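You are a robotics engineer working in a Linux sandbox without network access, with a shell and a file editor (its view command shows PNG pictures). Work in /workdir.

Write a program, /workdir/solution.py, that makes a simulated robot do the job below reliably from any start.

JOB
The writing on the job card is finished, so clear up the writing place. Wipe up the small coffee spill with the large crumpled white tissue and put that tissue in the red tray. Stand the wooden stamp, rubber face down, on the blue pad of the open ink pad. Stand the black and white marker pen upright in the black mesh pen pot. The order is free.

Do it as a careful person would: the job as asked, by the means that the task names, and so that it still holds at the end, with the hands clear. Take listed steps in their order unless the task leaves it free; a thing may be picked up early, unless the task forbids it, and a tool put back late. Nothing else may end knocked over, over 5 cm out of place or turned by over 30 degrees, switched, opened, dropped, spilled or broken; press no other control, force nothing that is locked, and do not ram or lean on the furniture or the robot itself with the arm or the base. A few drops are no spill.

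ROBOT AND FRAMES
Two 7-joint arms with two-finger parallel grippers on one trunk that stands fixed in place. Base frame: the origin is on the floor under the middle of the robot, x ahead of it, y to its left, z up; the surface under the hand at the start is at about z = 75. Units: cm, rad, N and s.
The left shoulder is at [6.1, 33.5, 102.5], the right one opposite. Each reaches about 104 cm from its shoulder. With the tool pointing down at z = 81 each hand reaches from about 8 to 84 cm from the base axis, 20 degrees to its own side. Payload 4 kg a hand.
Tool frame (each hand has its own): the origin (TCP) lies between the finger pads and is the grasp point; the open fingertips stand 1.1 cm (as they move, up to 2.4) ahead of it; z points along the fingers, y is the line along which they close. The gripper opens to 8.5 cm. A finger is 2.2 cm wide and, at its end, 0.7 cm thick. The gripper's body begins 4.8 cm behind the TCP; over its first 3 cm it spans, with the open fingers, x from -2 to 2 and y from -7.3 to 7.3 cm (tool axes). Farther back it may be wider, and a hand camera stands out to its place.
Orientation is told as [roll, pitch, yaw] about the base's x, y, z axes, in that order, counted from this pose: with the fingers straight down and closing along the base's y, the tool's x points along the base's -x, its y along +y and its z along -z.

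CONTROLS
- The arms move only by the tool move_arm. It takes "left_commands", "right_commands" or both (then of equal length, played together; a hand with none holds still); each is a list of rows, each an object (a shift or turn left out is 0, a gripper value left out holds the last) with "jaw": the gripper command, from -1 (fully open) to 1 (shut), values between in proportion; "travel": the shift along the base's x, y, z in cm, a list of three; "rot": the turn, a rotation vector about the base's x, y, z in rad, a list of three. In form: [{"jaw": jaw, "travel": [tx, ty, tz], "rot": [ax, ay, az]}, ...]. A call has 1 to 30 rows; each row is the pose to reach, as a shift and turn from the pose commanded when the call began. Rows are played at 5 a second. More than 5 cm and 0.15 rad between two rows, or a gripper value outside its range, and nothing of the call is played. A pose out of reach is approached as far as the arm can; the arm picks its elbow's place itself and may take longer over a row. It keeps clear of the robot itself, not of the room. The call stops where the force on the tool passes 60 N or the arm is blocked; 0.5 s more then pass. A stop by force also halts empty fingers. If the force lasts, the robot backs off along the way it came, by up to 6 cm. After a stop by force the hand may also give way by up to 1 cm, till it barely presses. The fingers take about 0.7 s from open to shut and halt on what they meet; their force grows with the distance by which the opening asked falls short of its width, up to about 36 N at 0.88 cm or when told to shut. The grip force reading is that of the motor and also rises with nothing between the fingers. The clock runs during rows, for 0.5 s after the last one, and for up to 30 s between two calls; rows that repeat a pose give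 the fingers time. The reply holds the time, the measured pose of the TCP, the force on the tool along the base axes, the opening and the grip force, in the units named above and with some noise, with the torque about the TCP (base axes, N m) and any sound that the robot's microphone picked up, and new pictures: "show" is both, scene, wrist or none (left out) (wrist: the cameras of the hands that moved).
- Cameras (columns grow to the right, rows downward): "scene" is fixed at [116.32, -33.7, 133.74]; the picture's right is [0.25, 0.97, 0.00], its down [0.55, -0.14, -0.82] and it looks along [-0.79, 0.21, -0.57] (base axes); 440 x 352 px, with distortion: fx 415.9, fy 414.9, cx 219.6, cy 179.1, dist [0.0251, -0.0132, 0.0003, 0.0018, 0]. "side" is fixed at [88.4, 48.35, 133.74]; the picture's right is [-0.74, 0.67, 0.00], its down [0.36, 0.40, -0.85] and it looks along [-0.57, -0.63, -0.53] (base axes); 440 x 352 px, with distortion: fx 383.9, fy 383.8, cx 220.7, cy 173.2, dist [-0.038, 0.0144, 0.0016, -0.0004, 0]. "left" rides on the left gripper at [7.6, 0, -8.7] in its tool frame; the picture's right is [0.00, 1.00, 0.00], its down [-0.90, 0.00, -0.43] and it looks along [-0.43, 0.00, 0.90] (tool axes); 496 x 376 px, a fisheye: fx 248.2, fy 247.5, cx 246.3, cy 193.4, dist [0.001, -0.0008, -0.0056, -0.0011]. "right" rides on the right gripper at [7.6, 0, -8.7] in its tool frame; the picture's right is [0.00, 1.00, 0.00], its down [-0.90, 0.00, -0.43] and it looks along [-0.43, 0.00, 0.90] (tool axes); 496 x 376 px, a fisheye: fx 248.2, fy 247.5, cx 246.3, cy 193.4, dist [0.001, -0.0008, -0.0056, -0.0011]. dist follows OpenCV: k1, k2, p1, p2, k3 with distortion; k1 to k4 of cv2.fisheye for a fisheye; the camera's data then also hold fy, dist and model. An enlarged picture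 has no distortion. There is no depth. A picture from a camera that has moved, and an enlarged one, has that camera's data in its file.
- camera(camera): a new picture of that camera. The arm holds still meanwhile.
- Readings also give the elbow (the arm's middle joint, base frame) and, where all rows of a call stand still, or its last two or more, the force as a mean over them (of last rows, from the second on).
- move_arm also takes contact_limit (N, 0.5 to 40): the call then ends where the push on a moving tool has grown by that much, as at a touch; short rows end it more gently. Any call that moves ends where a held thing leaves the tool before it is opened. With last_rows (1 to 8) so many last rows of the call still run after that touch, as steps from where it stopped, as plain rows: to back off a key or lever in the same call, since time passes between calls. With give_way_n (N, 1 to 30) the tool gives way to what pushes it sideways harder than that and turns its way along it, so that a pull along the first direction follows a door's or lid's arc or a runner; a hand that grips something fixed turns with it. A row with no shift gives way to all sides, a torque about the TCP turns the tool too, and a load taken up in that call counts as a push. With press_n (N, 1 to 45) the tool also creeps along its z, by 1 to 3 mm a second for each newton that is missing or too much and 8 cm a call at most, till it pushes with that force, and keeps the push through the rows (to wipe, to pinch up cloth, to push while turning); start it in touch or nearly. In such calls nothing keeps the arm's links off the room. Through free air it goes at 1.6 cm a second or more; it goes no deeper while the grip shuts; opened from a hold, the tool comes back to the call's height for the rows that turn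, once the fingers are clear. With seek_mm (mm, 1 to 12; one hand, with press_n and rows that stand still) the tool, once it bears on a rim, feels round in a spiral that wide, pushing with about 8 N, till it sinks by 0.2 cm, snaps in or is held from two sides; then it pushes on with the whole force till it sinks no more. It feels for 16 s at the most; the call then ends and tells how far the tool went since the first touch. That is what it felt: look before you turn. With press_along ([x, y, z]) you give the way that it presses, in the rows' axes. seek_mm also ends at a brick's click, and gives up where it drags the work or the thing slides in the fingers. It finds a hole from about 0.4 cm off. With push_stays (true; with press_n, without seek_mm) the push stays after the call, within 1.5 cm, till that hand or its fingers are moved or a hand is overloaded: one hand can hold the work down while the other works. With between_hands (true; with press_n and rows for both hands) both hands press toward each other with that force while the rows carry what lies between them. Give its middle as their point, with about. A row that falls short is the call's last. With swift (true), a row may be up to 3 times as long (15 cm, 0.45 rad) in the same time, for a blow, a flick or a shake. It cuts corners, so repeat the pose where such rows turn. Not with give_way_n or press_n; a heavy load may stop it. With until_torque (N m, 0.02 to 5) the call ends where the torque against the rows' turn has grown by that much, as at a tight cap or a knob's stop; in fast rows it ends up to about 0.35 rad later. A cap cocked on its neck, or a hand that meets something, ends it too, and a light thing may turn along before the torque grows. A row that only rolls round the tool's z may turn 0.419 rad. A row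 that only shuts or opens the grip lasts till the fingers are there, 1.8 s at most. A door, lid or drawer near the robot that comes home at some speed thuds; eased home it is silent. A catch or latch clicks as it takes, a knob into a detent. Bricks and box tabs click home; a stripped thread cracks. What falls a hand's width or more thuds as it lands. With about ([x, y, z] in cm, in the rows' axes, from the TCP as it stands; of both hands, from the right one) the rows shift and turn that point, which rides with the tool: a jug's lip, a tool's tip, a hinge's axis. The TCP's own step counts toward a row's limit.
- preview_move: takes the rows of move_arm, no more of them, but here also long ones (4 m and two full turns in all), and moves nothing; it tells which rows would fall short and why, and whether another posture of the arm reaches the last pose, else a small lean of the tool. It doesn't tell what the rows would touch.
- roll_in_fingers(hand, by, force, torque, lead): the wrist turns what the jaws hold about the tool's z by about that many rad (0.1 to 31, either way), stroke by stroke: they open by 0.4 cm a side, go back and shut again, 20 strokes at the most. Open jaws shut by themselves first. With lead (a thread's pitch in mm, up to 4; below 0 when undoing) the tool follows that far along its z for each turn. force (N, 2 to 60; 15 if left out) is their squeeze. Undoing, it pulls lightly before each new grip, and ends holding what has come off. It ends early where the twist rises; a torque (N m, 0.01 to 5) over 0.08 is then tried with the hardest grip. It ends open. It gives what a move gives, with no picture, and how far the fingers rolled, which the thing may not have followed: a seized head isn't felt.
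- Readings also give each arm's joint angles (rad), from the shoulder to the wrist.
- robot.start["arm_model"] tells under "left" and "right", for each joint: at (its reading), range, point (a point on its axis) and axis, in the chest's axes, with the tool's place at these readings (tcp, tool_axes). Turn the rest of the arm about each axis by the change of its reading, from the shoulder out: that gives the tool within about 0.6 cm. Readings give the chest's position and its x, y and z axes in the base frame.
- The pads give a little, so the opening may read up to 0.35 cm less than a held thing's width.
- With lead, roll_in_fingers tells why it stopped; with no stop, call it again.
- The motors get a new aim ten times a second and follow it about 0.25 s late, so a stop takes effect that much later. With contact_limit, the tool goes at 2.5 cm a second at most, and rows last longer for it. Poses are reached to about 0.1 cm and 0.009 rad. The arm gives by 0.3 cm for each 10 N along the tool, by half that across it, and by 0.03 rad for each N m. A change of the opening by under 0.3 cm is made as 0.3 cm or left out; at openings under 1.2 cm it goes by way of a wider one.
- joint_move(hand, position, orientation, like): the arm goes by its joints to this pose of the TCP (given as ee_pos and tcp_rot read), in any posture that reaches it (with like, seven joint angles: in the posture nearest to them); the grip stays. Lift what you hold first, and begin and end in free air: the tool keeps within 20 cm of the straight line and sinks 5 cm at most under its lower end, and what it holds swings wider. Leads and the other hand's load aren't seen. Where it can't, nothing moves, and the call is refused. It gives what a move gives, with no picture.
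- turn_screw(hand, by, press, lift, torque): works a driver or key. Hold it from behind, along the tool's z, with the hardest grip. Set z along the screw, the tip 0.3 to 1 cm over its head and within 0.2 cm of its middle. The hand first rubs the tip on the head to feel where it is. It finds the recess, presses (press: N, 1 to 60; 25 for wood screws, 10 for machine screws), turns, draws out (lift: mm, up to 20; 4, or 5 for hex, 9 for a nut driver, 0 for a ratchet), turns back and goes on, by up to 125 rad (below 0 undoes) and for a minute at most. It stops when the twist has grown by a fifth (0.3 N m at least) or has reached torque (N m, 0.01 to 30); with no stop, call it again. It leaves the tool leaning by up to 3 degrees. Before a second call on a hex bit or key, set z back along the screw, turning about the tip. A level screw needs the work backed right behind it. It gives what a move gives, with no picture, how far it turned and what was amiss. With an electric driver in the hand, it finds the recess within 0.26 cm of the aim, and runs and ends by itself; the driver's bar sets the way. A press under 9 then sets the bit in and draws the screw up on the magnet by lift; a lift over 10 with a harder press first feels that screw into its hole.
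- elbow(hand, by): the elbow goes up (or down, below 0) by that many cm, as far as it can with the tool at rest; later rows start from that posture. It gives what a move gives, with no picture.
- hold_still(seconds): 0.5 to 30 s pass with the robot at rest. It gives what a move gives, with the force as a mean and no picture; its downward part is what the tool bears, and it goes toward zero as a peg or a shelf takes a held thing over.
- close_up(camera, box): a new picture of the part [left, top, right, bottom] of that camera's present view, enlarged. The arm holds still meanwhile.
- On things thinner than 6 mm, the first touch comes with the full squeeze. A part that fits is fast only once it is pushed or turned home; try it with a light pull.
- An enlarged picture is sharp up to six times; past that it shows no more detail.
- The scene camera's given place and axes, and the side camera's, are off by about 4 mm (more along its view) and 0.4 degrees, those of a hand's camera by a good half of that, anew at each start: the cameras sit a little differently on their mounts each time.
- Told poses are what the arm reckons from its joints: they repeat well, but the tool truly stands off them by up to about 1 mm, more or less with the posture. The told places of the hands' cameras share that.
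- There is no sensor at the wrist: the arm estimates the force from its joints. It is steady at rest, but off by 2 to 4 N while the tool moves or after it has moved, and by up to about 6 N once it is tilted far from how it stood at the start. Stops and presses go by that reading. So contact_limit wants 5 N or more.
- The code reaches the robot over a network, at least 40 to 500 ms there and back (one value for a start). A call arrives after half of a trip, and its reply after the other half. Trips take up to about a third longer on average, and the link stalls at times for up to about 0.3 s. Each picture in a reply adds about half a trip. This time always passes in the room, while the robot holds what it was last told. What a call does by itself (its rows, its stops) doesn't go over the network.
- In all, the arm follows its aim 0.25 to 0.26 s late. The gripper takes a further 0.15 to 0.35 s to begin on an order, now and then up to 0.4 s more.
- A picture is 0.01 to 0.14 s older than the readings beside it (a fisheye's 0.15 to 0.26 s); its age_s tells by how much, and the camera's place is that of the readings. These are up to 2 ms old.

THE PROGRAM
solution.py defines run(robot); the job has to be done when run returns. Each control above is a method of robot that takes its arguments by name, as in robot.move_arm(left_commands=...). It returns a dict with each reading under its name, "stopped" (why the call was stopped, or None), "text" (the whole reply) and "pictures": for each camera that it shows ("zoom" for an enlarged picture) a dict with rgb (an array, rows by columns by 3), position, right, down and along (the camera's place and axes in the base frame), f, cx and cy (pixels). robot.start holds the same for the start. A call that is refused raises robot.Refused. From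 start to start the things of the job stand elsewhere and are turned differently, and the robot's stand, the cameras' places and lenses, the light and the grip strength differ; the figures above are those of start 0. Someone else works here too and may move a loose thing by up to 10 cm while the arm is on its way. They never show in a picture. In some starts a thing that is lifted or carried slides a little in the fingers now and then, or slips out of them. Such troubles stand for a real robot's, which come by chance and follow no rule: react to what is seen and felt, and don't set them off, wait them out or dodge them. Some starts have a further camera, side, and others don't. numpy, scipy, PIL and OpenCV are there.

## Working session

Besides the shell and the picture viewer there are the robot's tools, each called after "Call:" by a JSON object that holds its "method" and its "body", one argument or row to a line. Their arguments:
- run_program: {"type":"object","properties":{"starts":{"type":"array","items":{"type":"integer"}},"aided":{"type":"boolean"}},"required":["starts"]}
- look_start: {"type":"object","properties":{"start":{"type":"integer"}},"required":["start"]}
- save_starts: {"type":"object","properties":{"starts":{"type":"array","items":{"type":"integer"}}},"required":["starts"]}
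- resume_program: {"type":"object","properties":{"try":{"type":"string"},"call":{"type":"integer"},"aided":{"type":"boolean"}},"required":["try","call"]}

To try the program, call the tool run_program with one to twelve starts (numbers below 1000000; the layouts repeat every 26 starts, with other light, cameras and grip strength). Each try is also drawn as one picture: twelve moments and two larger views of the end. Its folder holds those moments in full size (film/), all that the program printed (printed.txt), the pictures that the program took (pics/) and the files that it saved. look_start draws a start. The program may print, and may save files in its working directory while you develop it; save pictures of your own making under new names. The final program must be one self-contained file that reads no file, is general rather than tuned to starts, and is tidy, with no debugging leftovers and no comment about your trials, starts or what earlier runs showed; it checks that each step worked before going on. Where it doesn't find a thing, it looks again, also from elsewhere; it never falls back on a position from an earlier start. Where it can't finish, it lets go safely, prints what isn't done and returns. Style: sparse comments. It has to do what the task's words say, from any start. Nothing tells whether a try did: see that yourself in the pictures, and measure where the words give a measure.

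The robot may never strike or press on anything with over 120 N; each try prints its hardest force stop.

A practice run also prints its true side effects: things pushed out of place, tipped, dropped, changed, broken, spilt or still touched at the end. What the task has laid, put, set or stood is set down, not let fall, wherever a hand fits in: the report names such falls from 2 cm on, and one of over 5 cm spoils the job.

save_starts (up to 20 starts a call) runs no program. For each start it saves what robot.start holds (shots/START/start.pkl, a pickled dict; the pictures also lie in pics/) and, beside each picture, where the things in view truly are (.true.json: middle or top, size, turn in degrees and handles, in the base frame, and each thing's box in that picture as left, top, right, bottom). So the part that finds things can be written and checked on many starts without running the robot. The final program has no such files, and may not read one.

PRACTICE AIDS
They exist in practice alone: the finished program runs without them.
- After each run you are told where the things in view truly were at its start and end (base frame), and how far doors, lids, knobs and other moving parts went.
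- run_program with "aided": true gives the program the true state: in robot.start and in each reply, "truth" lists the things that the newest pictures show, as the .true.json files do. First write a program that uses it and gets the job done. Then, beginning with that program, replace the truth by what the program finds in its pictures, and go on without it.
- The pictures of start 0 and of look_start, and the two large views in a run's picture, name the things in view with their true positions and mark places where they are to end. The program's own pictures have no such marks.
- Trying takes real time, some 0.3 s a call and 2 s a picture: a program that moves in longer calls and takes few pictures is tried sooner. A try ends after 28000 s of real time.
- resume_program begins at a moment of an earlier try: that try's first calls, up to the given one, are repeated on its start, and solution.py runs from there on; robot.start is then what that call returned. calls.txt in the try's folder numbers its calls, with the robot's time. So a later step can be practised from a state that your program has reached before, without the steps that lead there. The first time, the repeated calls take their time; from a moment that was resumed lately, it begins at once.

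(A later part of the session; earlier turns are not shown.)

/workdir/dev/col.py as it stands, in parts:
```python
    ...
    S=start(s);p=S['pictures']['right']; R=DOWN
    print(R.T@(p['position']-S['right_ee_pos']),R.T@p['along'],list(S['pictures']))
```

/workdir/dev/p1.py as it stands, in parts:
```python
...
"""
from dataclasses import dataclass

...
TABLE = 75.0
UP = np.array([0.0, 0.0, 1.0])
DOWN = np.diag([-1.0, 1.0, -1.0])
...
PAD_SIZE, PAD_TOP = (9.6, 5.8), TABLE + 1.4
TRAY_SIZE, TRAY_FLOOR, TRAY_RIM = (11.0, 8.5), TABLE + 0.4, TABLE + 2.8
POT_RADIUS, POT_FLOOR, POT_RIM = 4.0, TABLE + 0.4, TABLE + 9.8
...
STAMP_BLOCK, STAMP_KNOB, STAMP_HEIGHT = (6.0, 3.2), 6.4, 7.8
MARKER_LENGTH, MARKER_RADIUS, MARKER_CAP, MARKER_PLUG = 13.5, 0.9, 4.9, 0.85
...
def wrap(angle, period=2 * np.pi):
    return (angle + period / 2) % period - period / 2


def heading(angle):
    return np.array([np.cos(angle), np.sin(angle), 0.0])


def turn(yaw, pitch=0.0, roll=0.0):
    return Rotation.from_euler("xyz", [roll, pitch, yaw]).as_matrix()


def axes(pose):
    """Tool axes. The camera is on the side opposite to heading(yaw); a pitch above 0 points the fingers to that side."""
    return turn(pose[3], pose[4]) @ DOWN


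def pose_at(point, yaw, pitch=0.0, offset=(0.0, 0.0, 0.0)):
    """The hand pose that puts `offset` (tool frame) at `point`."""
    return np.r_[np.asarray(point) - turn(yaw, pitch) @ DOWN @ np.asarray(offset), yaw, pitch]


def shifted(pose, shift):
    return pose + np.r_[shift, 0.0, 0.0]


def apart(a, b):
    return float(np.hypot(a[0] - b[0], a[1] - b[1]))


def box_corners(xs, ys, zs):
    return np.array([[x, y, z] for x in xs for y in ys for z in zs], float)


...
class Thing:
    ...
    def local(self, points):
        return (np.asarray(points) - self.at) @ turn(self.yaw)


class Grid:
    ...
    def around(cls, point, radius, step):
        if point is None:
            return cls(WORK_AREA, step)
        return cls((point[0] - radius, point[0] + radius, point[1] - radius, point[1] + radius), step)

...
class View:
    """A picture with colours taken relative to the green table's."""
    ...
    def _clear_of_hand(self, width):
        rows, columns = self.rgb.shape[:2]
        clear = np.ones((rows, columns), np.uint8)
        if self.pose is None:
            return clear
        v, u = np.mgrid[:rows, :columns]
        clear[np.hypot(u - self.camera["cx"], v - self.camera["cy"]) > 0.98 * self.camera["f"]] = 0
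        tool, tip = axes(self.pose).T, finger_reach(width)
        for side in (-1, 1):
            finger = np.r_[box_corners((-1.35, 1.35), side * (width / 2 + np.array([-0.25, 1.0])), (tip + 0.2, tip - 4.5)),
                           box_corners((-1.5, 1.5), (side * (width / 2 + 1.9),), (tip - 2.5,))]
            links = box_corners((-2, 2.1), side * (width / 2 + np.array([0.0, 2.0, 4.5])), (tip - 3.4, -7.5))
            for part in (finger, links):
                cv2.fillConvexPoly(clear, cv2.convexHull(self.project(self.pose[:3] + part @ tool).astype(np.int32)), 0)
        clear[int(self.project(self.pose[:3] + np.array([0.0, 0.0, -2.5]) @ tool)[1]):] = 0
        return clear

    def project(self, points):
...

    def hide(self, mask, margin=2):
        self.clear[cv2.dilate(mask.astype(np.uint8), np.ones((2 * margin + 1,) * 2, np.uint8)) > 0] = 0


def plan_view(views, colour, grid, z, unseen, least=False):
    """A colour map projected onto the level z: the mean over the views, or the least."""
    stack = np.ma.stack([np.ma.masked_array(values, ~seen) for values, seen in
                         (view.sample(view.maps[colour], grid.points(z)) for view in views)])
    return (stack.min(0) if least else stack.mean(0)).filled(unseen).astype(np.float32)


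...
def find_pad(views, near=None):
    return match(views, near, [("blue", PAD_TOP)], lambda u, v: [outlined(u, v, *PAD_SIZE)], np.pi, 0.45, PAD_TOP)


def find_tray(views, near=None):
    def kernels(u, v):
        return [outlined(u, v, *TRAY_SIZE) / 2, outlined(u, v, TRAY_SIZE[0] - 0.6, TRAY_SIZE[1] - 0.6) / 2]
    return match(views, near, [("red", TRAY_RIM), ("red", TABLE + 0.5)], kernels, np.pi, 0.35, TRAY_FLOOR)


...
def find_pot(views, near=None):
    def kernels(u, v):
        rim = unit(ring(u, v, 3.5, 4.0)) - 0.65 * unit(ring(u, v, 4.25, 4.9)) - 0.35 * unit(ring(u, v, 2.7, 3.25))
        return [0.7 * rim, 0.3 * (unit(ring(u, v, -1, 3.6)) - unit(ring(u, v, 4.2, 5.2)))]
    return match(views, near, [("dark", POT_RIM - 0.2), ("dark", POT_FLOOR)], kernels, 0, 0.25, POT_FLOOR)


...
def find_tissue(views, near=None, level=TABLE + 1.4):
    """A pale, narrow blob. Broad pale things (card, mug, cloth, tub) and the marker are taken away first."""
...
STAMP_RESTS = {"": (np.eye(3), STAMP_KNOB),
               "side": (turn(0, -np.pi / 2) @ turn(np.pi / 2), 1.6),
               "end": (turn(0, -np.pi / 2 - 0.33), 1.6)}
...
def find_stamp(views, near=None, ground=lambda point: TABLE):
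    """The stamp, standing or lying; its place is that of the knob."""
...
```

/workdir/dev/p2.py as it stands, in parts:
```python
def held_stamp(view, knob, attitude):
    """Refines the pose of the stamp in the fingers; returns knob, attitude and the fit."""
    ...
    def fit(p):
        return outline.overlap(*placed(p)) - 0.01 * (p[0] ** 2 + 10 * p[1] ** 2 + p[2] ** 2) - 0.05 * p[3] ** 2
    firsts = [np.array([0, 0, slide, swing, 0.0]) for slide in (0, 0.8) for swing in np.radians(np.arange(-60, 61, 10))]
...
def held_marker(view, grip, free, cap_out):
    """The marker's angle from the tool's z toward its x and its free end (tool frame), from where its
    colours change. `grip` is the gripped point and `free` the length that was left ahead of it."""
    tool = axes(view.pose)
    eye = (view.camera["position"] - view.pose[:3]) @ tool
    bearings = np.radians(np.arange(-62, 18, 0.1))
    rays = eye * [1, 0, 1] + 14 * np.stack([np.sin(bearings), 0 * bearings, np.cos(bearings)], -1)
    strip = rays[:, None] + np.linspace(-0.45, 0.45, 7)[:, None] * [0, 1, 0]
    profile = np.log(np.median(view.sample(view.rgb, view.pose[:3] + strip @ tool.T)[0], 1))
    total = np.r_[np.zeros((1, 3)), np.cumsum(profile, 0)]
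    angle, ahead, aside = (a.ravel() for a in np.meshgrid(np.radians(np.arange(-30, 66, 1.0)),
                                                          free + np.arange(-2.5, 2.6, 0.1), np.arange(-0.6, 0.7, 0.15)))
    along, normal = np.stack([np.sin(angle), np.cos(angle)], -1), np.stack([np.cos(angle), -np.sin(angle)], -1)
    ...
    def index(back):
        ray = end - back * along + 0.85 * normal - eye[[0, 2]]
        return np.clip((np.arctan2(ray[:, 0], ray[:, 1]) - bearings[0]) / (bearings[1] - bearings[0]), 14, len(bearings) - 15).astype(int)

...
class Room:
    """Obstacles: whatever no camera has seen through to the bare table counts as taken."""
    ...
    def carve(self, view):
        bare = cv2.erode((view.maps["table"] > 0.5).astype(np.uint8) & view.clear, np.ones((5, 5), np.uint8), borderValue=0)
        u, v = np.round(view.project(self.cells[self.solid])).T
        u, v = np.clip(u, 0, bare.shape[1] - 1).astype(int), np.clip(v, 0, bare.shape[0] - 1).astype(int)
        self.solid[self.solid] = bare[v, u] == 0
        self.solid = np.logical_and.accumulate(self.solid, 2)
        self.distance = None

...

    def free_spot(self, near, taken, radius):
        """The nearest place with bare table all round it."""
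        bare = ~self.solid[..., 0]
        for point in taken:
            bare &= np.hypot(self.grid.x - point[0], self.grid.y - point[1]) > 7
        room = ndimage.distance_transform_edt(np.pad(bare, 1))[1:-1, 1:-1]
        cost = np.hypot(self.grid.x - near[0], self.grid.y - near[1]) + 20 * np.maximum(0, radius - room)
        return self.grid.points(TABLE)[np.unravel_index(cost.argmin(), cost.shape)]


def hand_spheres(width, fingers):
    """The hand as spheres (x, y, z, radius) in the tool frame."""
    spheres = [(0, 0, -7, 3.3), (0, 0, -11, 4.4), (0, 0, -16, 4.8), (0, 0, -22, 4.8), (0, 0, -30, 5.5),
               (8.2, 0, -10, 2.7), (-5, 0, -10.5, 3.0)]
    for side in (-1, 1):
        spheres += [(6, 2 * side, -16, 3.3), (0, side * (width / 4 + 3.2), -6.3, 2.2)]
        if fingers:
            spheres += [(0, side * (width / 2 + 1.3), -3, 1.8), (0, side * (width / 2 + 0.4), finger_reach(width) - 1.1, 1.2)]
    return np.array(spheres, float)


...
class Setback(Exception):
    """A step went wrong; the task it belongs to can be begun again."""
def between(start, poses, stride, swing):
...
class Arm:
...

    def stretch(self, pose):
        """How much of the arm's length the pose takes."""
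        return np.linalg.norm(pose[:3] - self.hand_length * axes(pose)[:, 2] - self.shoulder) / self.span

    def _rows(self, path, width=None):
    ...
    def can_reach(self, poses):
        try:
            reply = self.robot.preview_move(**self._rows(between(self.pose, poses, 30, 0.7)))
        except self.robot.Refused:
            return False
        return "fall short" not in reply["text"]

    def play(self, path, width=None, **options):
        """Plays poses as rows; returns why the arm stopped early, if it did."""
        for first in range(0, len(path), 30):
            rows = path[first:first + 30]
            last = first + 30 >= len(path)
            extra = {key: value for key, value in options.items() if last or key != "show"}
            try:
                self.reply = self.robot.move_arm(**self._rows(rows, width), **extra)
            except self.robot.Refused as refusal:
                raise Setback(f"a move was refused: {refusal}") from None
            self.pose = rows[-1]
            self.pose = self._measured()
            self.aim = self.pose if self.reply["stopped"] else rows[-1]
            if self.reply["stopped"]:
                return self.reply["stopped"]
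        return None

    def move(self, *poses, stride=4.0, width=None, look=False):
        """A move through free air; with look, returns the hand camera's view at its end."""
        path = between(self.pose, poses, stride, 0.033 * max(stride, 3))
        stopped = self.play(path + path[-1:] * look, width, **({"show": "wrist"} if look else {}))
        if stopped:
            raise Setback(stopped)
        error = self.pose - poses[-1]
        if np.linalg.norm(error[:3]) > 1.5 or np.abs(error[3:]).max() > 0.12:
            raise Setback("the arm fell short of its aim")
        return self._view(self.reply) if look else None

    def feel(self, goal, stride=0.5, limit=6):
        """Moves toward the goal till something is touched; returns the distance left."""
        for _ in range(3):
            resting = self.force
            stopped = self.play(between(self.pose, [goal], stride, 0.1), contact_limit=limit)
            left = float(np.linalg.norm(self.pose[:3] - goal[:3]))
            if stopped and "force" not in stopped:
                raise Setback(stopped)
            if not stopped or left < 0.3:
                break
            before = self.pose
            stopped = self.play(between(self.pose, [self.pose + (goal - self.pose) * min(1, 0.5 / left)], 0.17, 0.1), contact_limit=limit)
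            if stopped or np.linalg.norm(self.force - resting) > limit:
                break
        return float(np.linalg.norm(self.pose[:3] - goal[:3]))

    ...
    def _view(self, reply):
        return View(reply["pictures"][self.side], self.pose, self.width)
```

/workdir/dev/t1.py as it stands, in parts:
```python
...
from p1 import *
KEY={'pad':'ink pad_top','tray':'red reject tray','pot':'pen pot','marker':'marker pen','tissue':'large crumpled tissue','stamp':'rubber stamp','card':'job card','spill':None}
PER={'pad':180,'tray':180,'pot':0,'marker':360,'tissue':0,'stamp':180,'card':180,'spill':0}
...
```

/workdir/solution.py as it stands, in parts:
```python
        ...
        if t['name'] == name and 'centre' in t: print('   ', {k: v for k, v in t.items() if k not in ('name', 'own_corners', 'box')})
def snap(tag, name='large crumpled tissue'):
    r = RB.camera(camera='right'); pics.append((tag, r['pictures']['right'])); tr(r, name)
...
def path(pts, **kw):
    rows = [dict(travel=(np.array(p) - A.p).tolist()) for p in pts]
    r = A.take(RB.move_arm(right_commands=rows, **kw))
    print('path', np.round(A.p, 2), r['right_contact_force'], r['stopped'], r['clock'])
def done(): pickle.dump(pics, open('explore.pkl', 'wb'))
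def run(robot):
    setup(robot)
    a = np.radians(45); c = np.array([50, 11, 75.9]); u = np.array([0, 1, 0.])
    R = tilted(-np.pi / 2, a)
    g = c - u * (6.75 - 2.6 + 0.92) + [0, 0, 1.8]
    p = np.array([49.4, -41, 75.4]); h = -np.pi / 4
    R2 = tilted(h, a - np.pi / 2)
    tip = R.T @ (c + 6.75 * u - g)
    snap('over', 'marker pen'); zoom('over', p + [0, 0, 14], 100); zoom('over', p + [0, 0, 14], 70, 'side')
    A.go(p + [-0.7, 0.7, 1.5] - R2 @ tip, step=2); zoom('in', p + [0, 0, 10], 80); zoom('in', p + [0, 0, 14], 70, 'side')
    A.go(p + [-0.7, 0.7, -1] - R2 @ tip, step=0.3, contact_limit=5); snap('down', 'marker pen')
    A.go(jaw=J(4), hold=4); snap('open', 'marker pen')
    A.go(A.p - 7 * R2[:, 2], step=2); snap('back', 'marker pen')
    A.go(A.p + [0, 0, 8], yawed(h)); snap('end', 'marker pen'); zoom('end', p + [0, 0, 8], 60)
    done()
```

```bash
cd /workdir/dev; python3 - <<'E'
import re
p=open('p1.py').read()
p=p.replace("(tip - 3.4, -7.5))","(tip - 4.6, -7.5))")
p=p.replace('''    def hide(self, mask, margin=2):
        self.clear[cv2.dilate(mask.astype(np.uint8), np.ones((2 * margin + 1,) * 2, np.uint8)) > 0] = 0
''','''    def hide(self, spheres):
        """Leaves out what lies behind spheres that ride with the tool."""
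        for sphere in spheres:
            centre = self.pose[:3] + axes(self.pose) @ sphere[:3]
            radius = self.camera["f"] * sphere[3] / np.linalg.norm(centre - self.camera["position"])
            cv2.circle(self.clear, tuple(int(c) for c in self.project(centre)), int(radius), 0, -1)
''')
open('p1.py','w').write(p)
p=open('p2.py').read()
a=p.index('    def free_spot('); b=p.index('def hand_spheres')
p=p[:a].rstrip()+'\n\n\n'+p[b:]
p=p.replace("            before = self.pose\n","")
p=p.replace("- 0.05 * p[3] ** 2","- 0.15 * min(abs(p[3]), 0.2)")
p=p.replace('''    def stretch(self, pose):
        """How much of the arm's length the pose takes."""
        return np.linalg.norm(pose[:3] - self.hand_length * axes(pose)[:, 2] - self.shoulder) / self.span
''','''    def strain(self, pose):
        """A cost that grows as the elbow or the wrist's roll nears the end of its range."""
        x, y, z = pose[:3] - self.hand_length * axes(pose)[:, 2] - self.shoulder
        stretch = np.sqrt(x * x + y * y + z * z) / self.span
        roll = pose[3] + 2.5 - 0.8 * np.arctan2(y, x)
        return (max(0, stretch - 0.92) / 0.015) ** 2 + (max(0, 0.45 - stretch) / 0.025) ** 2 + (max(0, abs(roll) - 2.3) / 0.15) ** 2
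''')
p=p.replace("path + path[-1:] * look,","path + path[-1:] * 2 * look,")
open('p2.py','w').write(p)
E
cat > p3.py <<'E'


# ---------------------------------------------------------------- the job

YAWS = np.radians(np.arange(-270, 61, 15))
STATIONS = np.array([[42, -40, 114, -0.3, 0], [56, -14, 112, 0, 0], [38, 4, 114, 0, 0],
                     [30, -18, 110, -0.6, 0], [60, -42, 112, -0.6, 0], [48, -20, 114, -1.6, 0], [50, 6, 110, 0.3, -0.25]])
BODIES = {"stamp": [(x, y, 1.2, 1.5) for x in (-2, 0, 2) for y in (-0.7, 0.7)] + [(0, 0, 3.6, 1.3), (0, 0, STAMP_KNOB, 1.9)],
          "marker": [(0, 0, z, 1.15) for z in np.arange(0.6, MARKER_LENGTH, 1.0)],
          "tissue": [(x, 0, 1.4, 2.2) for x in (-4, -2, 0, 2, 4)]}
HELD_WIDTHS = {"stamp": (1.2, 3.8), "marker": (1.2, 2.3), "tissue": (0.08, 3.0)}
MARKER_FREE, MARKER_GRIP = 10.9, np.array([-0.6, 0.0, 1.9])


@dataclass
class Hold:
    """A way to hold a thing: the pose it is taken at, and its foot and axes in the tool frame."""
    name: str
    pose: np.ndarray
    foot: np.ndarray
    attitude: np.ndarray
    awkward: float = 0.0
    cap_out: bool = True

    @classmethod
    def of(cls, name, pose, foot, attitude, **more):
        tool = axes(pose).T
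        return cls(name, pose, tool @ (foot - pose[:3]), tool @ attitude, **more)

    def spheres(self):
        body = np.array(BODIES[self.name], float)
        return np.c_[self.foot + body[:, :3] @ self.attitude.T, body[:, 3]]

    def standing(self, target):
        """Hand poses that stand the thing on the target; all but the marker lie along it."""
        pitch = np.arctan2(self.attitude[0, 2], -self.attitude[2, 2])
        length = turn(0, pitch) @ DOWN @ self.attitude[:, 0]
        aligned = wrap(target.yaw - np.arctan2(length[1], length[0]), np.pi) + np.pi * np.array([-1, 0])
        yaws = YAWS if self.name == "marker" else np.r_[aligned, aligned[0] - np.pi]
        return [pose_at(target.at, yaw, pitch, self.foot) for yaw in yaws]


def both_ways(yaw):
    return wrap(yaw) - np.array([0, 2 * np.pi])


def stamp_holds(stamp):
    attitude = turn(stamp.yaw) @ STAMP_RESTS[stamp.lying][0]
    foot = stamp.at - STAMP_KNOB * attitude[:, 2]
    if stamp.lying:
        grips = [(yaw, pitch) for pitch in np.radians([45, 35, -20, -30]) for yaw in both_ways(stamp.yaw + np.pi * (pitch > 0))]
        return [Hold.of("stamp", pose_at(stamp.at, yaw, pitch, (-0.2 * np.sign(pitch), 0, 1.2)), foot, attitude,
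                        awkward=3 * abs(pitch - np.pi / 4)) for yaw, pitch in grips]
    return [Hold.of("stamp", pose_at(stamp.at, yaw, pitch, (0, 0, 0.1)), foot, attitude, awkward=20 * abs(pitch) + 0.3 * abs(yaw + 0.6))
            for yaw in YAWS for pitch in np.radians([0, -14, 14, -26, 26])]


def marker_holds(marker):
    """Slanted grips near either end, so that pitching the hand stands the marker up."""
    holds = []
    for cap_out in (True, False):
        outward = marker.yaw + np.pi * (not cap_out)
        foot = marker.at + MARKER_LENGTH / 2 * heading(outward)
        holds += [Hold.of("marker", pose_at(foot - MARKER_FREE * heading(outward), yaw, pitch, MARKER_GRIP), foot,
                          turn(outward, -np.pi / 2), awkward=12 * (np.pi / 4 - pitch), cap_out=cap_out)
                  for yaw in both_ways(outward + np.pi) for pitch in np.radians([45, 35, 25])]
    return holds


def tissue_holds(tissue):
    foot = tissue.at - 1.4 * UP
    along = wrap(tissue.yaw, np.pi) - np.pi * np.arange(2)
    return [Hold.of("tissue", pose_at(foot + 3.1 * UP, yaw + twist), foot, turn(tissue.yaw), awkward=8 * abs(twist) + 0.3 * abs(yaw))
            for yaw in along for twist in (0, -0.3, 0.3)]


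def within(thing, size, points, margin=0.0):
    return bool((np.abs(thing.local(points))[..., :2] < np.array(size) / 2 - margin).all())


class Job:
    def __init__(self, robot):
        self.robot = robot
        self.arm = Arm(robot, "right")
        self.room = Room()
        self.things = {}
        self.hold = None
        self.wiped = False

    # Seeing

    def find(self, name, views, near=None):
        if name == "stamp":
            return find_stamp(views, near, self.ground)
        return {"pad": find_pad, "pot": find_pot, "tray": find_tray, "marker": find_marker,
                "tissue": find_tissue, "spill": find_spill}[name](views, near)

    def ground(self, point):
        pad = self.things.get("pad")
        return PAD_TOP if pad and within(pad, PAD_SIZE, point, -1) else TABLE

    def prepare(self):
        """Parks the left arm and surveys the table."""
        start, left = self.robot.start, Arm(self.robot, "left")
        views = [View(start["pictures"][arm.side], arm.pose, arm.width) for arm in (left, self.arm)]
        for view in views + [View(start["pictures"][name]) for name in ("scene", "side") if name in start["pictures"]]:
            self.room.carve(view)
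        left.move(np.r_[left.pose[:2], 112, 0, 0], np.array([35, 55, 112, 0.6, 0]))
        self.arm.move(np.r_[self.arm.pose[:2], 110, 0, 0])
        views += [self.travel(station) for station in STATIONS[:3]]
        for name in ("pad", "pot", "tray", "stamp", "marker", "tissue", "spill"):
            self.things[name] = self.find(name, views[2:])

    def search(self, name):
        last = self.things.get(name)
        self.things[name] = None
        stations = list(STATIONS)
        if last:
            nearby = [np.r_[last.at[:2], TABLE + 27, yaw, pitch] for yaw in YAWS for pitch in (0, -0.3)]
            stations.insert(0, min(nearby, key=lambda pose: self.cost(pose) + abs(pose[3] - self.arm.pose[3]) - pose[4]))
        for station in stations:
            self.things[name] = self.find(name, [self.past_load(self.travel(station))])
            if self.things[name]:
                return self.things[name]
        raise Setback(f"the {name} is not to be seen")

    def known(self, name):
        return self.things.get(name) or self.search(name)

    def past_load(self, view):
        if self.hold:
            view.hide(self.hold.spheres())
        return view

    # Moving

    def posts(self):
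        """The tall loose things, as x, y, radius and top."""
        pot, stamp = self.things.get("pot"), self.things.get("stamp")
        posts = [(*pot.at[:2], POT_RADIUS + 0.3, POT_RIM), (*pot.at[:2], 2.5, POT_FLOOR + MARKER_LENGTH)] if pot else []
        if stamp and not stamp.lying:
            posts.append((*stamp.at[:2], 1.8, stamp.at[2] + STAMP_HEIGHT - STAMP_KNOB))
        return posts

    def cost(self, pose, passing=False):
        """How cramped the hand is at a pose. Fingers and load count only in passing, and then get more room."""
        spheres = hand_spheres(self.arm.width if passing else 5.0, passing)
        if passing and self.hold:
            spheres = np.r_[spheres, self.hold.spheres()]
        centres = pose[:3] + spheres[:, :3] @ axes(pose).T
        gaps = np.minimum(self.room.gaps(centres) + 0.5, centres[:, 2] - TABLE)
        for x, y, radius, top in self.posts():
            beside = np.hypot(centres[:, 0] - x, centres[:, 1] - y) - radius - 5 * passing
            gaps = np.minimum(gaps, np.hypot(np.maximum(beside, 0), np.maximum(centres[:, 2] - top, 0)))
        return float((np.maximum(0, 3 - gaps + spheres[:, 3]) ** 2).sum() + self.arm.strain(pose))

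    def travel(self, goal, width=None):
        """Goes to a pose by the lowest free way and returns the view from there."""
        start = self.arm.pose

        def route(level):
            return [np.r_[pose[:2], max(level, pose[2]), pose[3:]] for pose in (start, goal)]

        def cost(level):
            first, second = route(level)
            return 0.3 * level + sum(self.cost(pose, True) for pose in between(first, [second], 4, 0.25))
        if apart(start, goal) < 3 and np.abs(goal - start)[3:].max() < 0.3:
            way = []
        else:
            way = route(min(np.arange(min(start[2], goal[2]), TABLE + 40, 2.0), key=cost))
        view = self.arm.move(*way, goal, stride=3.0 if self.hold else 4.5, width=width, look=True)
        self.room.carve(view)
        return view

    def rise(self, height, stride=2.0):
        self.arm.move(shifted(self.arm.pose, height * UP), stride=stride)

    def first_in_reach(self, options, poses_of):
        for option in options[:16]:
            if self.arm.can_reach([shifted(pose, height * UP) for pose in poses_of(option) for height in (11, 0, 11)]):
                return option
        raise Setback("the place is out of reach")

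    def best_places(self, hold, target):
        return sorted(((self.cost(pose) + 0.4 * abs(pose[3] - hold.pose[3]), pose) for pose in hold.standing(target)), key=lambda pair: pair[0])

    def choose_hold(self, holds, target):
        holds = sorted(holds, key=lambda hold: hold.awkward + self.cost(hold.pose))[:60]
        plans = [(hold.awkward + self.cost(hold.pose) + cost, hold, place)
                 for hold in holds for cost, place in self.best_places(hold, target)[:4]]
        return self.first_in_reach(sorted(plans, key=lambda plan: plan[0]), lambda plan: (plan[1].pose, plan[2]))[1]

    # Taking and setting down

    def take(self, name, holds_of, target, opening):
        """Nears a thing by stages, starting over when it has moved, then grips and lifts it."""
        for _ in range(5):
            hold = self.choose_hold(holds_of(self.known(name)), self.known(target))
            for height in (11, 4.5):
                seen = self.find(name, [self.travel(shifted(hold.pose, height * UP), opening)], self.things[name].at)
                if not seen:
                    self.search(name)
                    break
                self.things[name], planned = seen, hold.pose
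                hold = min(holds_of(seen), key=lambda other: np.abs(other.pose - planned)[3:].sum())
                if apart(hold.pose, planned) > 2 or np.abs(hold.pose - planned)[3:].max() > 0.3:
                    break
            else:
                break
        else:
            raise Setback(f"the {name} could not be pinned down")
        self.arm.move(np.r_[hold.pose[:2], self.arm.pose[2], hold.pose[3:]], stride=1.5)
        if self.arm.feel(hold.pose) > 0.5:
            raise Setback(f"the hand met something on its way to the {name}")
        self.arm.grip(0)
        self.hold = hold
        self.check_hold()
        self.rise(3, 1.0)
        self.check_hold()
        self.last_place, self.things[name] = self.things[name], None

    def check_hold(self):
        low, high = HELD_WIDTHS[self.hold.name]
        if not low < self.arm.width < high:
            raise Setback(f"the {self.hold.name} is not in the fingers")

    def measure_hold(self, view):
        """Follows a stamp or marker that has slid in the fingers."""
        self.check_hold()
        hold, place, tool = self.hold, view.pose[:3], axes(view.pose)
        if hold.name == "stamp":
            knob = hold.foot + STAMP_KNOB * hold.attitude[:, 2]
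            knob, attitude, score = held_stamp(view, place + tool @ knob, tool @ hold.attitude)
            if score > 0.7:
                hold.foot, hold.attitude = tool.T @ (knob - STAMP_KNOB * attitude[:, 2] - place), tool.T @ attitude
        elif hold.name == "marker":
            angle, tip, score = held_marker(view, MARKER_GRIP, MARKER_FREE, hold.cap_out)
            if score > 1.5:
                hold.foot, hold.attitude = tip, turn(0, np.pi + angle)

    def bring(self, target, standoffs):
        """Carries the load by stages, each as (beyond, above), to over the target; returns the pose that sets it down."""
        for _ in range(5):
            place = self.first_in_reach(self.best_places(self.hold, self.known(target)), lambda option: option[1:])[1]
            for beyond, above in standoffs:
                view = self.travel(shifted(place, beyond * heading(place[3]) + above * UP))
                self.measure_hold(view)
                seen = self.find(target, [self.past_load(view)], self.things[target].at)
                if not seen:
                    self.search(target)
                    break
                self.things[target], planned = seen, place
                place = min(self.hold.standing(seen), key=lambda pose: abs(pose[3] - planned[3]))
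                if apart(place, planned) > 2.5 or np.abs(place - planned)[3:].max() > 0.2:
                    break
            else:
                self.arm.move(shifted(place, above * UP), stride=2.0)
                return place
        raise Setback(f"the {target} could not be pinned down")

    def set_down(self, place, opening):
        """Lowers the load till it stands, lets go and draws back."""
        slack = 2.5
        left = self.arm.feel(shifted(place, -slack * UP), limit=5)
        self.check_hold()
        if left > slack + 1.5:
            self.rise(3)
            raise Setback(f"the {self.hold.name} met something on its way down")
        self.let_go(opening)

    def let_go(self, opening):
        self.arm.grip(opening)
        self.hold = None
        self.arm.move(shifted(self.arm.pose, -7 * axes(self.arm.pose)[:, 2]), stride=1.2)

    def recover(self):
        """After a setback: up and away, and open if the load is gone."""
        self.arm.play([self.arm.pose] * 2)
        if self.hold and not HELD_WIDTHS[self.hold.name][0] < self.arm.width < HELD_WIDTHS[self.hold.name][1]:
            name, self.hold = self.hold.name, None
            self.things[name] = Thing(np.r_[self.arm.pose[:2], TABLE])
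            self.arm.grip(5.0)
            self.rise(6)
            self.search(name)
        elif self.arm.pose[2] < TABLE + 20:
            self.rise(5)

    def put_back(self):
        """Sets the load down where it was taken."""
        self.travel(shifted(self.hold.pose, 6 * UP))
        self.arm.feel(shifted(self.hold.pose, -0.5 * UP))
        self.let_go(6.0)

    def inspect(self, point, beyond, height):
        """A view of a place from the upright hand, the TCP that far beyond it and above the table."""
        poses = [np.r_[point[:2] + beyond * heading(yaw)[:2], TABLE + height, yaw, 0] for yaw in YAWS]
        return self.travel(min(poses, key=lambda pose: self.cost(pose, True) + abs(pose[3] - self.arm.pose[3])))

    # The stamp

    def place_stamp(self):
        if not self.hold:
            self.take("stamp", stamp_holds, "pad", 7.0)
        self.set_down(self.bring("pad", [(6, 4)]), 7.0)
        self.things["stamp"] = Thing(self.things["pad"].at + STAMP_KNOB * UP)

    def stamp_is_on_pad(self):
        view = self.inspect(self.known("pad").at, -2, 21)
        stamp = self.things["stamp"] = self.find("stamp", [view], self.things["pad"].at) or self.things["stamp"]
        if not stamp or stamp.lying or not stamp.score:
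            return False
        body = np.array(BODIES["stamp"])
        body[:, :3] = (stamp.at - STAMP_KNOB * UP + body[:, :3] @ turn(stamp.yaw).T - view.pose[:3]) @ axes(view.pose)
        view.hide(body)
        pad = find_pad([view], self.things["pad"].at)
        if pad and apart(pad.at, self.things["pad"].at) > 1.5:
            self.things["pad"] = pad
        corners = stamp.at + box_corners((-3, 3), (-1.6, 1.6), (0,)) @ turn(stamp.yaw).T
        return bool(pad) and within(self.things["pad"], PAD_SIZE, corners, -0.2)

    # The marker

    def place_marker(self):
        if not self.hold:
            self.take("marker", marker_holds, "pot", 4.2)
        self.set_down(self.bring("pot", [(3, POT_RIM - POT_FLOOR + 2.5)]), 4.0)

    def marker_is_in_pot(self):
        view = self.inspect(self.known("pot").at, 0, 26)
        pot = self.things["pot"] = find_pot([view], self.things["pot"].at) or self.things["pot"]
        grid = Grid.around(pot.at, 3.4, 0.1)
        inside = np.hypot(grid.x - pot.at[0], grid.y - pot.at[1]) < 3.4
        return (plan_view([view], "pale", grid, POT_RIM, 0) * inside).sum() * grid.step ** 2 > 1.5

    # The spill and the tissue

    def wipe_and_bin(self):
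        if not self.wiped:
            self.known("spill")
        if not self.hold:
            self.take("tissue", tissue_holds, "tray" if self.wiped else "spill", 6.0)
        if not self.wiped:
            self.wipe()
        place = self.bring("tray", [(7, 6)])
        self.arm.feel(shifted(place, 0.3 * UP))
        self.let_go(3.5)
        self.things["tissue"] = Thing(self.things["tray"].at + 1.4 * UP)

    def wipe(self):
        """Rubs till two looks in a row show the table clean."""
        spill = self.things["spill"]
        aim, clean = spill.at, 0
        yaw = min(YAWS, key=lambda yaw: abs(yaw - self.arm.pose[3]) + sum(
            self.cost(np.r_[spill.at + beyond * heading(yaw) + 2.6 * UP, yaw, 0]) for beyond in (-3, 3)))
        along, across = heading(yaw), heading(yaw + np.pi / 2)
        for _ in range(8):
            touch = np.r_[aim + 2.2 * UP, yaw, 0]
            self.travel(shifted(touch, 4 * UP))
            self.check_hold()
            self.arm.feel(touch, 0.4, 5)
            centre = shifted(self.arm.pose, -0.1 * UP)
            phase = np.linspace(0, 2 * np.pi, 31)[1:, None]
            for pattern in (3 * np.sin(3 * phase) * along + 1.2 * np.sin(phase) * across,
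                            2 * np.sin(phase / 2) ** 0.3 * (np.cos(3 * phase) * along + np.sin(3 * phase) * across)):
                stopped = self.arm.play([shifted(centre, shift) for shift in pattern])
                if stopped:
                    raise Setback(stopped)
            self.hold.foot = axes(centre).T @ ((TABLE - centre[2]) * UP)
            self.rise(3, 1.0)
            side = min((across, -across), key=lambda way: self.cost(shifted(centre, 8 * way + 11 * UP), True))
            view = self.past_load(self.travel(np.r_[spill.at + 8 * side + 14 * UP, yaw, 0]))
            area, aim, seen = stain_left(view, spill.at)
            clean = clean + 1 if area < 0.3 and seen > 0.7 else 0
            if clean:
                aim = spill.at
            if clean == 2:
                self.wiped = True
                return
        raise Setback("the spill does not come off")

    def tissue_is_in_tray(self):
        if not self.wiped:
            return False
        view = self.inspect(self.known("tray").at, 2, 18)
        tray = self.things["tray"] = find_tray([view], self.things["tray"].at) or self.things["tray"]
        tissue = self.things["tissue"] = find_tissue([view], tray.at, TRAY_FLOOR + 1.4)
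        if not tissue:
            return False
        ends = tissue.at + np.outer([-0.5, 0.5], tissue.size[0] * heading(tissue.yaw))
        return within(tray, TRAY_SIZE, tissue.at, 2) and within(tray, TRAY_SIZE, ends)

    # The whole

    def attempt(self, work, is_done):
        for _ in range(6):
            try:
                work()
                if is_done():
                    return True
            except Setback as setback:
                print("Setback:", setback)
                with suppress(Setback):
                    self.recover()
        if self.hold:
            try:
                self.put_back()
            except Setback:
                self.let_go(6.0)
        return False

    def marker_first(self):
        """Whether the stamp would be more in the way of the marker's grip on its pad than where it is."""
        stamp, pad, marker = (self.things.get(name) for name in ("stamp", "pad", "marker"))
        if not (stamp and pad and marker):
            return False
        costs = []
        for self.things["stamp"] in (Thing(pad.at + STAMP_KNOB * UP), stamp):
            costs.append(min(hold.awkward + self.cost(hold.pose) for hold in marker_holds(marker)))
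        return costs[0] > costs[1] + 0.5

    def run(self):
        self.prepare()
        tasks = [("the stamp is not on the ink pad", self.place_stamp, self.stamp_is_on_pad),
                 ("the marker is not in the pen pot", self.place_marker, self.marker_is_in_pot)]
        if self.marker_first():
            tasks.reverse()
        tasks.append(("the tissue is not in the tray", self.wipe_and_bin, self.tissue_is_in_tray))
        undone = [lack for lack, work, is_done in tasks if not self.attempt(work, is_done)]
        return undone + ["the spill is not wiped up"] * (not self.wiped)


def run(robot):
    undone = Job(robot).run()
    print("Not done: " + "; ".join(undone) if undone else "The writing place is cleared.")
E
sed -i 's/^from dataclasses import dataclass/from contextlib import suppress\nfrom dataclasses import dataclass/' p1.py
cat > wrap.py <<'E'


# ================= dev wrapper
import pickle, time, traceback
LOG = []
NAMES = {'pad': ('ink pad', 'top'), 'tray': ('red reject tray', 'centre'), 'pot': ('pen pot', 'centre'), 'marker': ('marker pen', 'centre'),
         'tissue': ('large crumpled tissue', 'centre'), 'stamp': ('rubber stamp', 'centre')}
STATE = {'truth': [], 'clock': 0, 'seen': {}}
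def truth_of(name):
    if name not in NAMES: return None
    n, k = NAMES[name]
    for t in STATE['truth']:
        if t['name'] == n and k in t: return t
def say(*a):
    print(f"[{STATE['clock']:.0f}|{STATE.get('n',0)}]", *a)
def fmt(v, d=1): return '(' + ','.join(f'{x:.{d}f}' for x in v) + ')'
class Proxy:
    def __init__(s, robot):
        s._r = robot; s.start = robot.start; s.Refused = robot.Refused
        STATE['truth'] = robot.start.get('truth', [])
    def __getattr__(s, name):
        f = getattr(s._r, name)
        def call(**kw):
            STATE['n'] = STATE.get('n', 0) + 1
            r = f(**kw)
            STATE['clock'] = r.get('clock', STATE['clock'])
            if r.get('truth'):
                STATE['truth'] = r['truth']
                for nm in NAMES:
                    t = truth_of(nm)
                    if t:
                        c = np.array(t[NAMES[nm][1]]); o = STATE['seen'].get(nm)
                        held = STATE.get('job') and STATE['job'].hold and STATE['job'].hold.name == nm
                        if o is not None and not held and apart(c, o) > 1: say('  TRUTH moved', nm, fmt(o), '->', fmt(c), 'tilt', t.get('tilt'), 'tcp', r.get('right_ee_pos'))
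                        STATE['seen'][nm] = None if held else c
            if name == 'move_arm' and r['stopped']: say('  stop:', r['stopped'][:110], r['right_ee_pos'], r['right_contact_force'], r['right_gripper_width'])
            if name == 'preview_move' and 'fall short' in r['text']: say('  preview:', r['text'][:150].replace('\n', ' '))
            return r
        return call
def patch():
    oview = Arm._view
    def _view(s, reply):
        j = STATE.get('job')
        LOG.append(dict(position=reply['pictures'][s.side]['position'], pose=s.pose, width=s.width, truth=STATE['truth'], n=STATE.get('n'),
                        hold=None if not (j and j.hold) else dict(j.hold.__dict__)))
        return oview(s, reply)
    Arm._view = _view
    ofind = Job.find
    def find(s, name, views, near=None):
        r = ofind(s, name, views, near); t = truth_of(name)
        e = ''
        if r and t:
            e = 'err ' + fmt(r.at[:2] - np.array(t[NAMES[name][1]])[:2]) + (f" {wrap(np.degrees(r.yaw) - t['yaw'], 180):.0f}d" if 'yaw' in t and name != 'pot' else '')
        say('find', name, r and f'{fmt(r.at)} y{np.degrees(r.yaw):.0f} s{r.score:.2f} {r.lying} {fmt(r.size) if r.size[0] else ""}', e)
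        return r
    Job.find = find
    ofirst = Job.first_in_reach
    def first(s, options, poses_of):
        o = ofirst(s, options, poses_of)
        say('plan', f'{o[0]:.1f}', *[fmt(p[:3]) + fmt(np.degrees(p[3:]), 0) for p in poses_of(o)]); return o
    Job.first_in_reach = first
    omeasure = Job.measure_hold
    def measure(s, view):
        omeasure(s, view); h = s.hold; R = axes(view.pose); t = truth_of(h.name)
        say('held', h.name, 'w', s.arm.width, 'foot', fmt(view.pose[:3] + R @ h.foot), f'tilt {np.degrees(np.arccos((R @ h.attitude)[2, 2])):.0f}',
            t and f"T {t['centre']} tilt {t.get('tilt')} foot {t.get('foot_top_z')}")
    Job.measure_hold = measure
    for nm in ('stamp_is_on_pad', 'marker_is_in_pot', 'tissue_is_in_tray', 'marker_first'):
        def make(f, nm):
            def g(s):
                r = f(s); t = truth_of(nm.split('_')[0]); say('CHECK', nm, r, t and {k: t[k] for k in ('centre', 'tilt', 'yaw', 'corners') if k in t}); return r
            return g
        setattr(Job, nm, make(getattr(Job, nm), nm))
    ogrip = Arm.grip
    def grip(s, w):
        r = ogrip(s, w); say('grip', w, '->', r, 'at', fmt(s.pose[:3], 2)); return r
    Arm.grip = grip
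    global stain_left
    ostain = stain_left
    def stain_left(view, centre):
        r = ostain(view, centre); say('stain', f'{r[0]:.2f}', fmt(r[1]), f'{r[2]:.2f}'); return r
    oinit = Job.__init__
    def init(s, robot):
        oinit(s, robot); STATE['job'] = s
    Job.__init__ = init
_run = run
def run(robot):
    patch()
    if 'tissue' in SKIP:
        Job.wipe_and_bin = lambda s: None
        Job.tissue_is_in_tray = lambda s: True
    if 'rigid' in SKIP:
        Job.place_stamp = Job.place_marker = lambda s: None
        Job.stamp_is_on_pad = Job.marker_is_in_pot = lambda s: True
    try:
        _run(Proxy(robot))
    except Exception:
        traceback.print_exc(file=__import__('sys').stdout)
    pickle.dump(dict(log=LOG, solid=np.packbits(STATE['job'].room.solid), shape=STATE['job'].room.solid.shape), open('log.pkl', 'wb'))
E
cat > build.sh <<'E'
#!/bin/bash
# build.sh final | dev [skip...]
cd /workdir/dev
cat p1.py p2.py p3.py > full.py
if [ "$1" = final ]; then cp full.py ../solution.py; else { cat full.py; echo "SKIP='${*:2}'"; cat wrap.py; } > ../solution.py; fi
python3 -m pyflakes full.py 2>/dev/null; python3 -c "import ast;ast.parse(open('../solution.py').read())"; wc -l full.py
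E
chmod +x build.sh; ./build.sh dev tissue
```

```text
1080 full.py
```

Call:
{"method": "run_program", "body": {
  "starts": [0],
  "aided": true
}}

```text
start 0: the program ran to its end; ended at 254 s after 122 calls; force stops 0; side effects: none; picture: runs/009_start0/film.png
truly, at the start (base frame, cm): large crumpled tissue middle [60.1, 3.2, 76.3], its own corners [[65.7, 2.7, 77.1], [62.2, 1.9, 75.4], [55.2, 4.5, 75.0], [54.9, 4.6, 77.1]], 29% lying open; reject tray top [64.0, -39.2, 75.4], turned 0.0 degrees; rubber stamp middle [37.5, 11.5, 78.9], turned 76.0 degrees; ink pad top [50.3, -18.5, 76.4], turned 100.0 degrees; marker pen middle [50.0, 11.0, 75.9], turned 90.0 degrees; pen pot top [49.4, -41.0, 75.4], turned 133.0 degrees; job card middle [50.0, 11.0, 75.0], turned -94.0 degrees; pen pot middle [49.4, -41.0, 79.9], turned 133.0 degrees; flask cup middle [79.0, 25.0, 98.2], turned 90.0 degrees; ink pad middle [46.7, -19.1, 75.8], turned 100.0 degrees; mug middle [74.0, 11.0, 79.7], turned -130.0 degrees; vacuum flask middle [79.0, 25.0, 87.6], turned 90.0 degrees; red reject tray middle [64.0, -39.2, 76.4], turned 0.0 degrees; packing carton right flap middle [67.3, -56.3, 86.3], turned to 5.0 degrees (shut -90.0, open 60.0); white tub lid middle [80.0, -35.0, 82.9], turned 90.0 degrees; white parts tub middle [80.0, -35.0, 79.0], turned 90.0 degrees
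truly, at the end (base frame, cm): large crumpled tissue middle [60.1, 3.2, 76.3], its own corners [[65.7, 2.7, 77.1], [62.2, 1.9, 75.4], [55.2, 4.5, 75.0], [54.9, 4.6, 77.1]], 29% lying open; reject tray top [64.0, -39.2, 75.4], turned 0.0 degrees; rubber stamp middle [50.0, -18.4, 80.3], turned -82.0 degrees; ink pad top [50.3, -18.4, 76.4], turned 100.0 degrees; marker pen middle [49.7, -41.0, 82.1], turned -96.0 degrees; pen pot top [49.4, -41.0, 75.4], turned 133.0 degrees; pen pot middle [49.4, -41.0, 79.9], turned 133.0 degrees; packing carton right flap middle [67.3, -56.3, 86.3], turned to 5.0 degrees (shut -90.0, open 60.0); red reject tray middle [64.0, -39.2, 76.4], turned 0.0 degrees; packing carton back flap middle [57.5, -70.5, 86.8], turned to 4.0 degrees (shut -90.0, open 60.0); ink pad middle [46.8, -19.1, 75.8], turned 100.0 degrees; white tub lid middle [80.0, -35.0, 82.9], turned 90.0 degrees; white parts tub middle [80.0, -35.0, 79.0], turned 90.0 degrees; packing carton middle [68.0, -70.0, 78.1], turned 93.0 degrees; packing carton front flap middle [78.7, -69.4, 86.7], turned to 6.0 degrees (shut -90.0, open 60.0)
truly, parts that move: packing carton right flap turns from -90 (shut) to 60 (open) degrees: 5 at the start, 5 to 5 on the way, 5 at the end; packing carton back flap turns from -90 (shut) to 60 (open) degrees: 4 at the start, 4 to 4 on the way, 4 at the end; packing carton front flap turns from -90 (shut) to 60 (open) degrees: 6 at the start, 6 to 6 on the way, 6 at the end
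d
[177|87] grip 0 -> 3.17 at (49.84,-18.03,82.87)
[179|89] plan 0.1 (50.2,-18.1,82.9)(-37,0)
[182|90] held stamp w 3.12 foot (55.3,-21.8,80.3) tilt 3 T [55.0, -21.9, 84.3] tilt 1 foot [80.4, 88.2]
[182|90] find pad (50.2,-18.2,76.4) y98 s0.72   err (-0.1,0.2) -2d
[186|92]   stop: stopped in row 10 (right hand): the force on the tool changed by as much as was asked; the commanded pose now  [50.13, -18.4, 82.97] [1.0, 1.5, 2.6] 3.12
[188|93]   stop: stopped in row 3 (right hand): the force on the tool changed by as much as was asked; the commanded pose now l [50.13, -18.37, 82.93] [0.9, 2.0, 1.0] 3.12
[190|94] grip 7.0 -> 7.01 at (50.12,-18.38,82.93)
[194|96] find stamp (50.0,-18.2,82.8) y107 s0.83   err (0.0,0.2) 9d
[194|96] CHECK stamp_is_on_pad False {'centre': [50.0, -18.4, 80.3], 'tilt': 0, 'yaw': -82.0}
[194|97] plan 0.9 (49.7,6.3,77.7)(-90,45) (49.4,-38.8,87.2)(-90,-45)
[198|98] find marker (49.9,11.1,75.9) y90 s0.79   err (-0.1,0.1) 0d
[200|99] find marker (50.0,11.0,75.9) y90 s0.80   err (-0.0,0.0) 0d
[207|102] grip 0 -> 1.68 at (49.98,5.93,77.69)
[208|103]   stop: stopped in row 3 (right hand): the held thing left the tool; the commanded pose is now the measured one [49.95, 5.93, 80.69] [0.0, 0.6, 0.6] 0.0
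Setback: stopped in row 3 (right hand): the held thing left the tool; the commanded pose is now the measured one
[212|105] grip 5.0 -> 4.96 at (49.95,5.93,80.69)
[216|107] find marker (50.1,10.4,75.9) y90 s0.73   err (0.1,-0.2) 0d
[216|108] plan 0.9 (50.1,5.3,77.7)(-90,45) (49.4,-38.8,87.2)(-90,-45)
[220|109] find marker (49.8,10.6,75.9) y87 s0.79   err (-0.2,0.0) -3d
[222|110] find marker (50.1,10.6,75.9) y90 s0.80   err (0.1,-0.0) 0d
[229|113] grip 0 -> 1.68 at (50.12,5.50,77.68)
[231|115] plan 0.9 (49.4,-38.8,87.2)(-90,-45)
[237|116] held marker w 1.68 foot (49.4,-43.7,87.5) tilt 2 T [49.5, -43.6, 94.0] tilt 90 foot [87.2, 100.8]
[237|116] find pot (49.6,-41.1,75.4) y0 s0.44   err (0.2,-0.1)
[245|118]   stop: stopped in row 25 (right hand): the force on the tool changed by as much as was asked; the commanded pose now  [49.63, -39.68, 87.35] [3.6, 2.4, 1.3] 1.68
[246|119]   stop: stopped in row 3 (right hand): the force on the tool changed by as much as was asked; the commanded pose now l [49.63, -39.66, 87.35] [3.3, 2.6, 1.5] 1.68
[249|120] grip 4.0 -> 4.03 at (49.63,-39.66,87.35)
[254|122] CHECK marker_is_in_pot True {'centre': [49.7, -41.0, 82.1], 'tilt': 90, 'yaw': -96.0}
Not done: the stamp is not on the ink pad; the spill is not wiped up
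```

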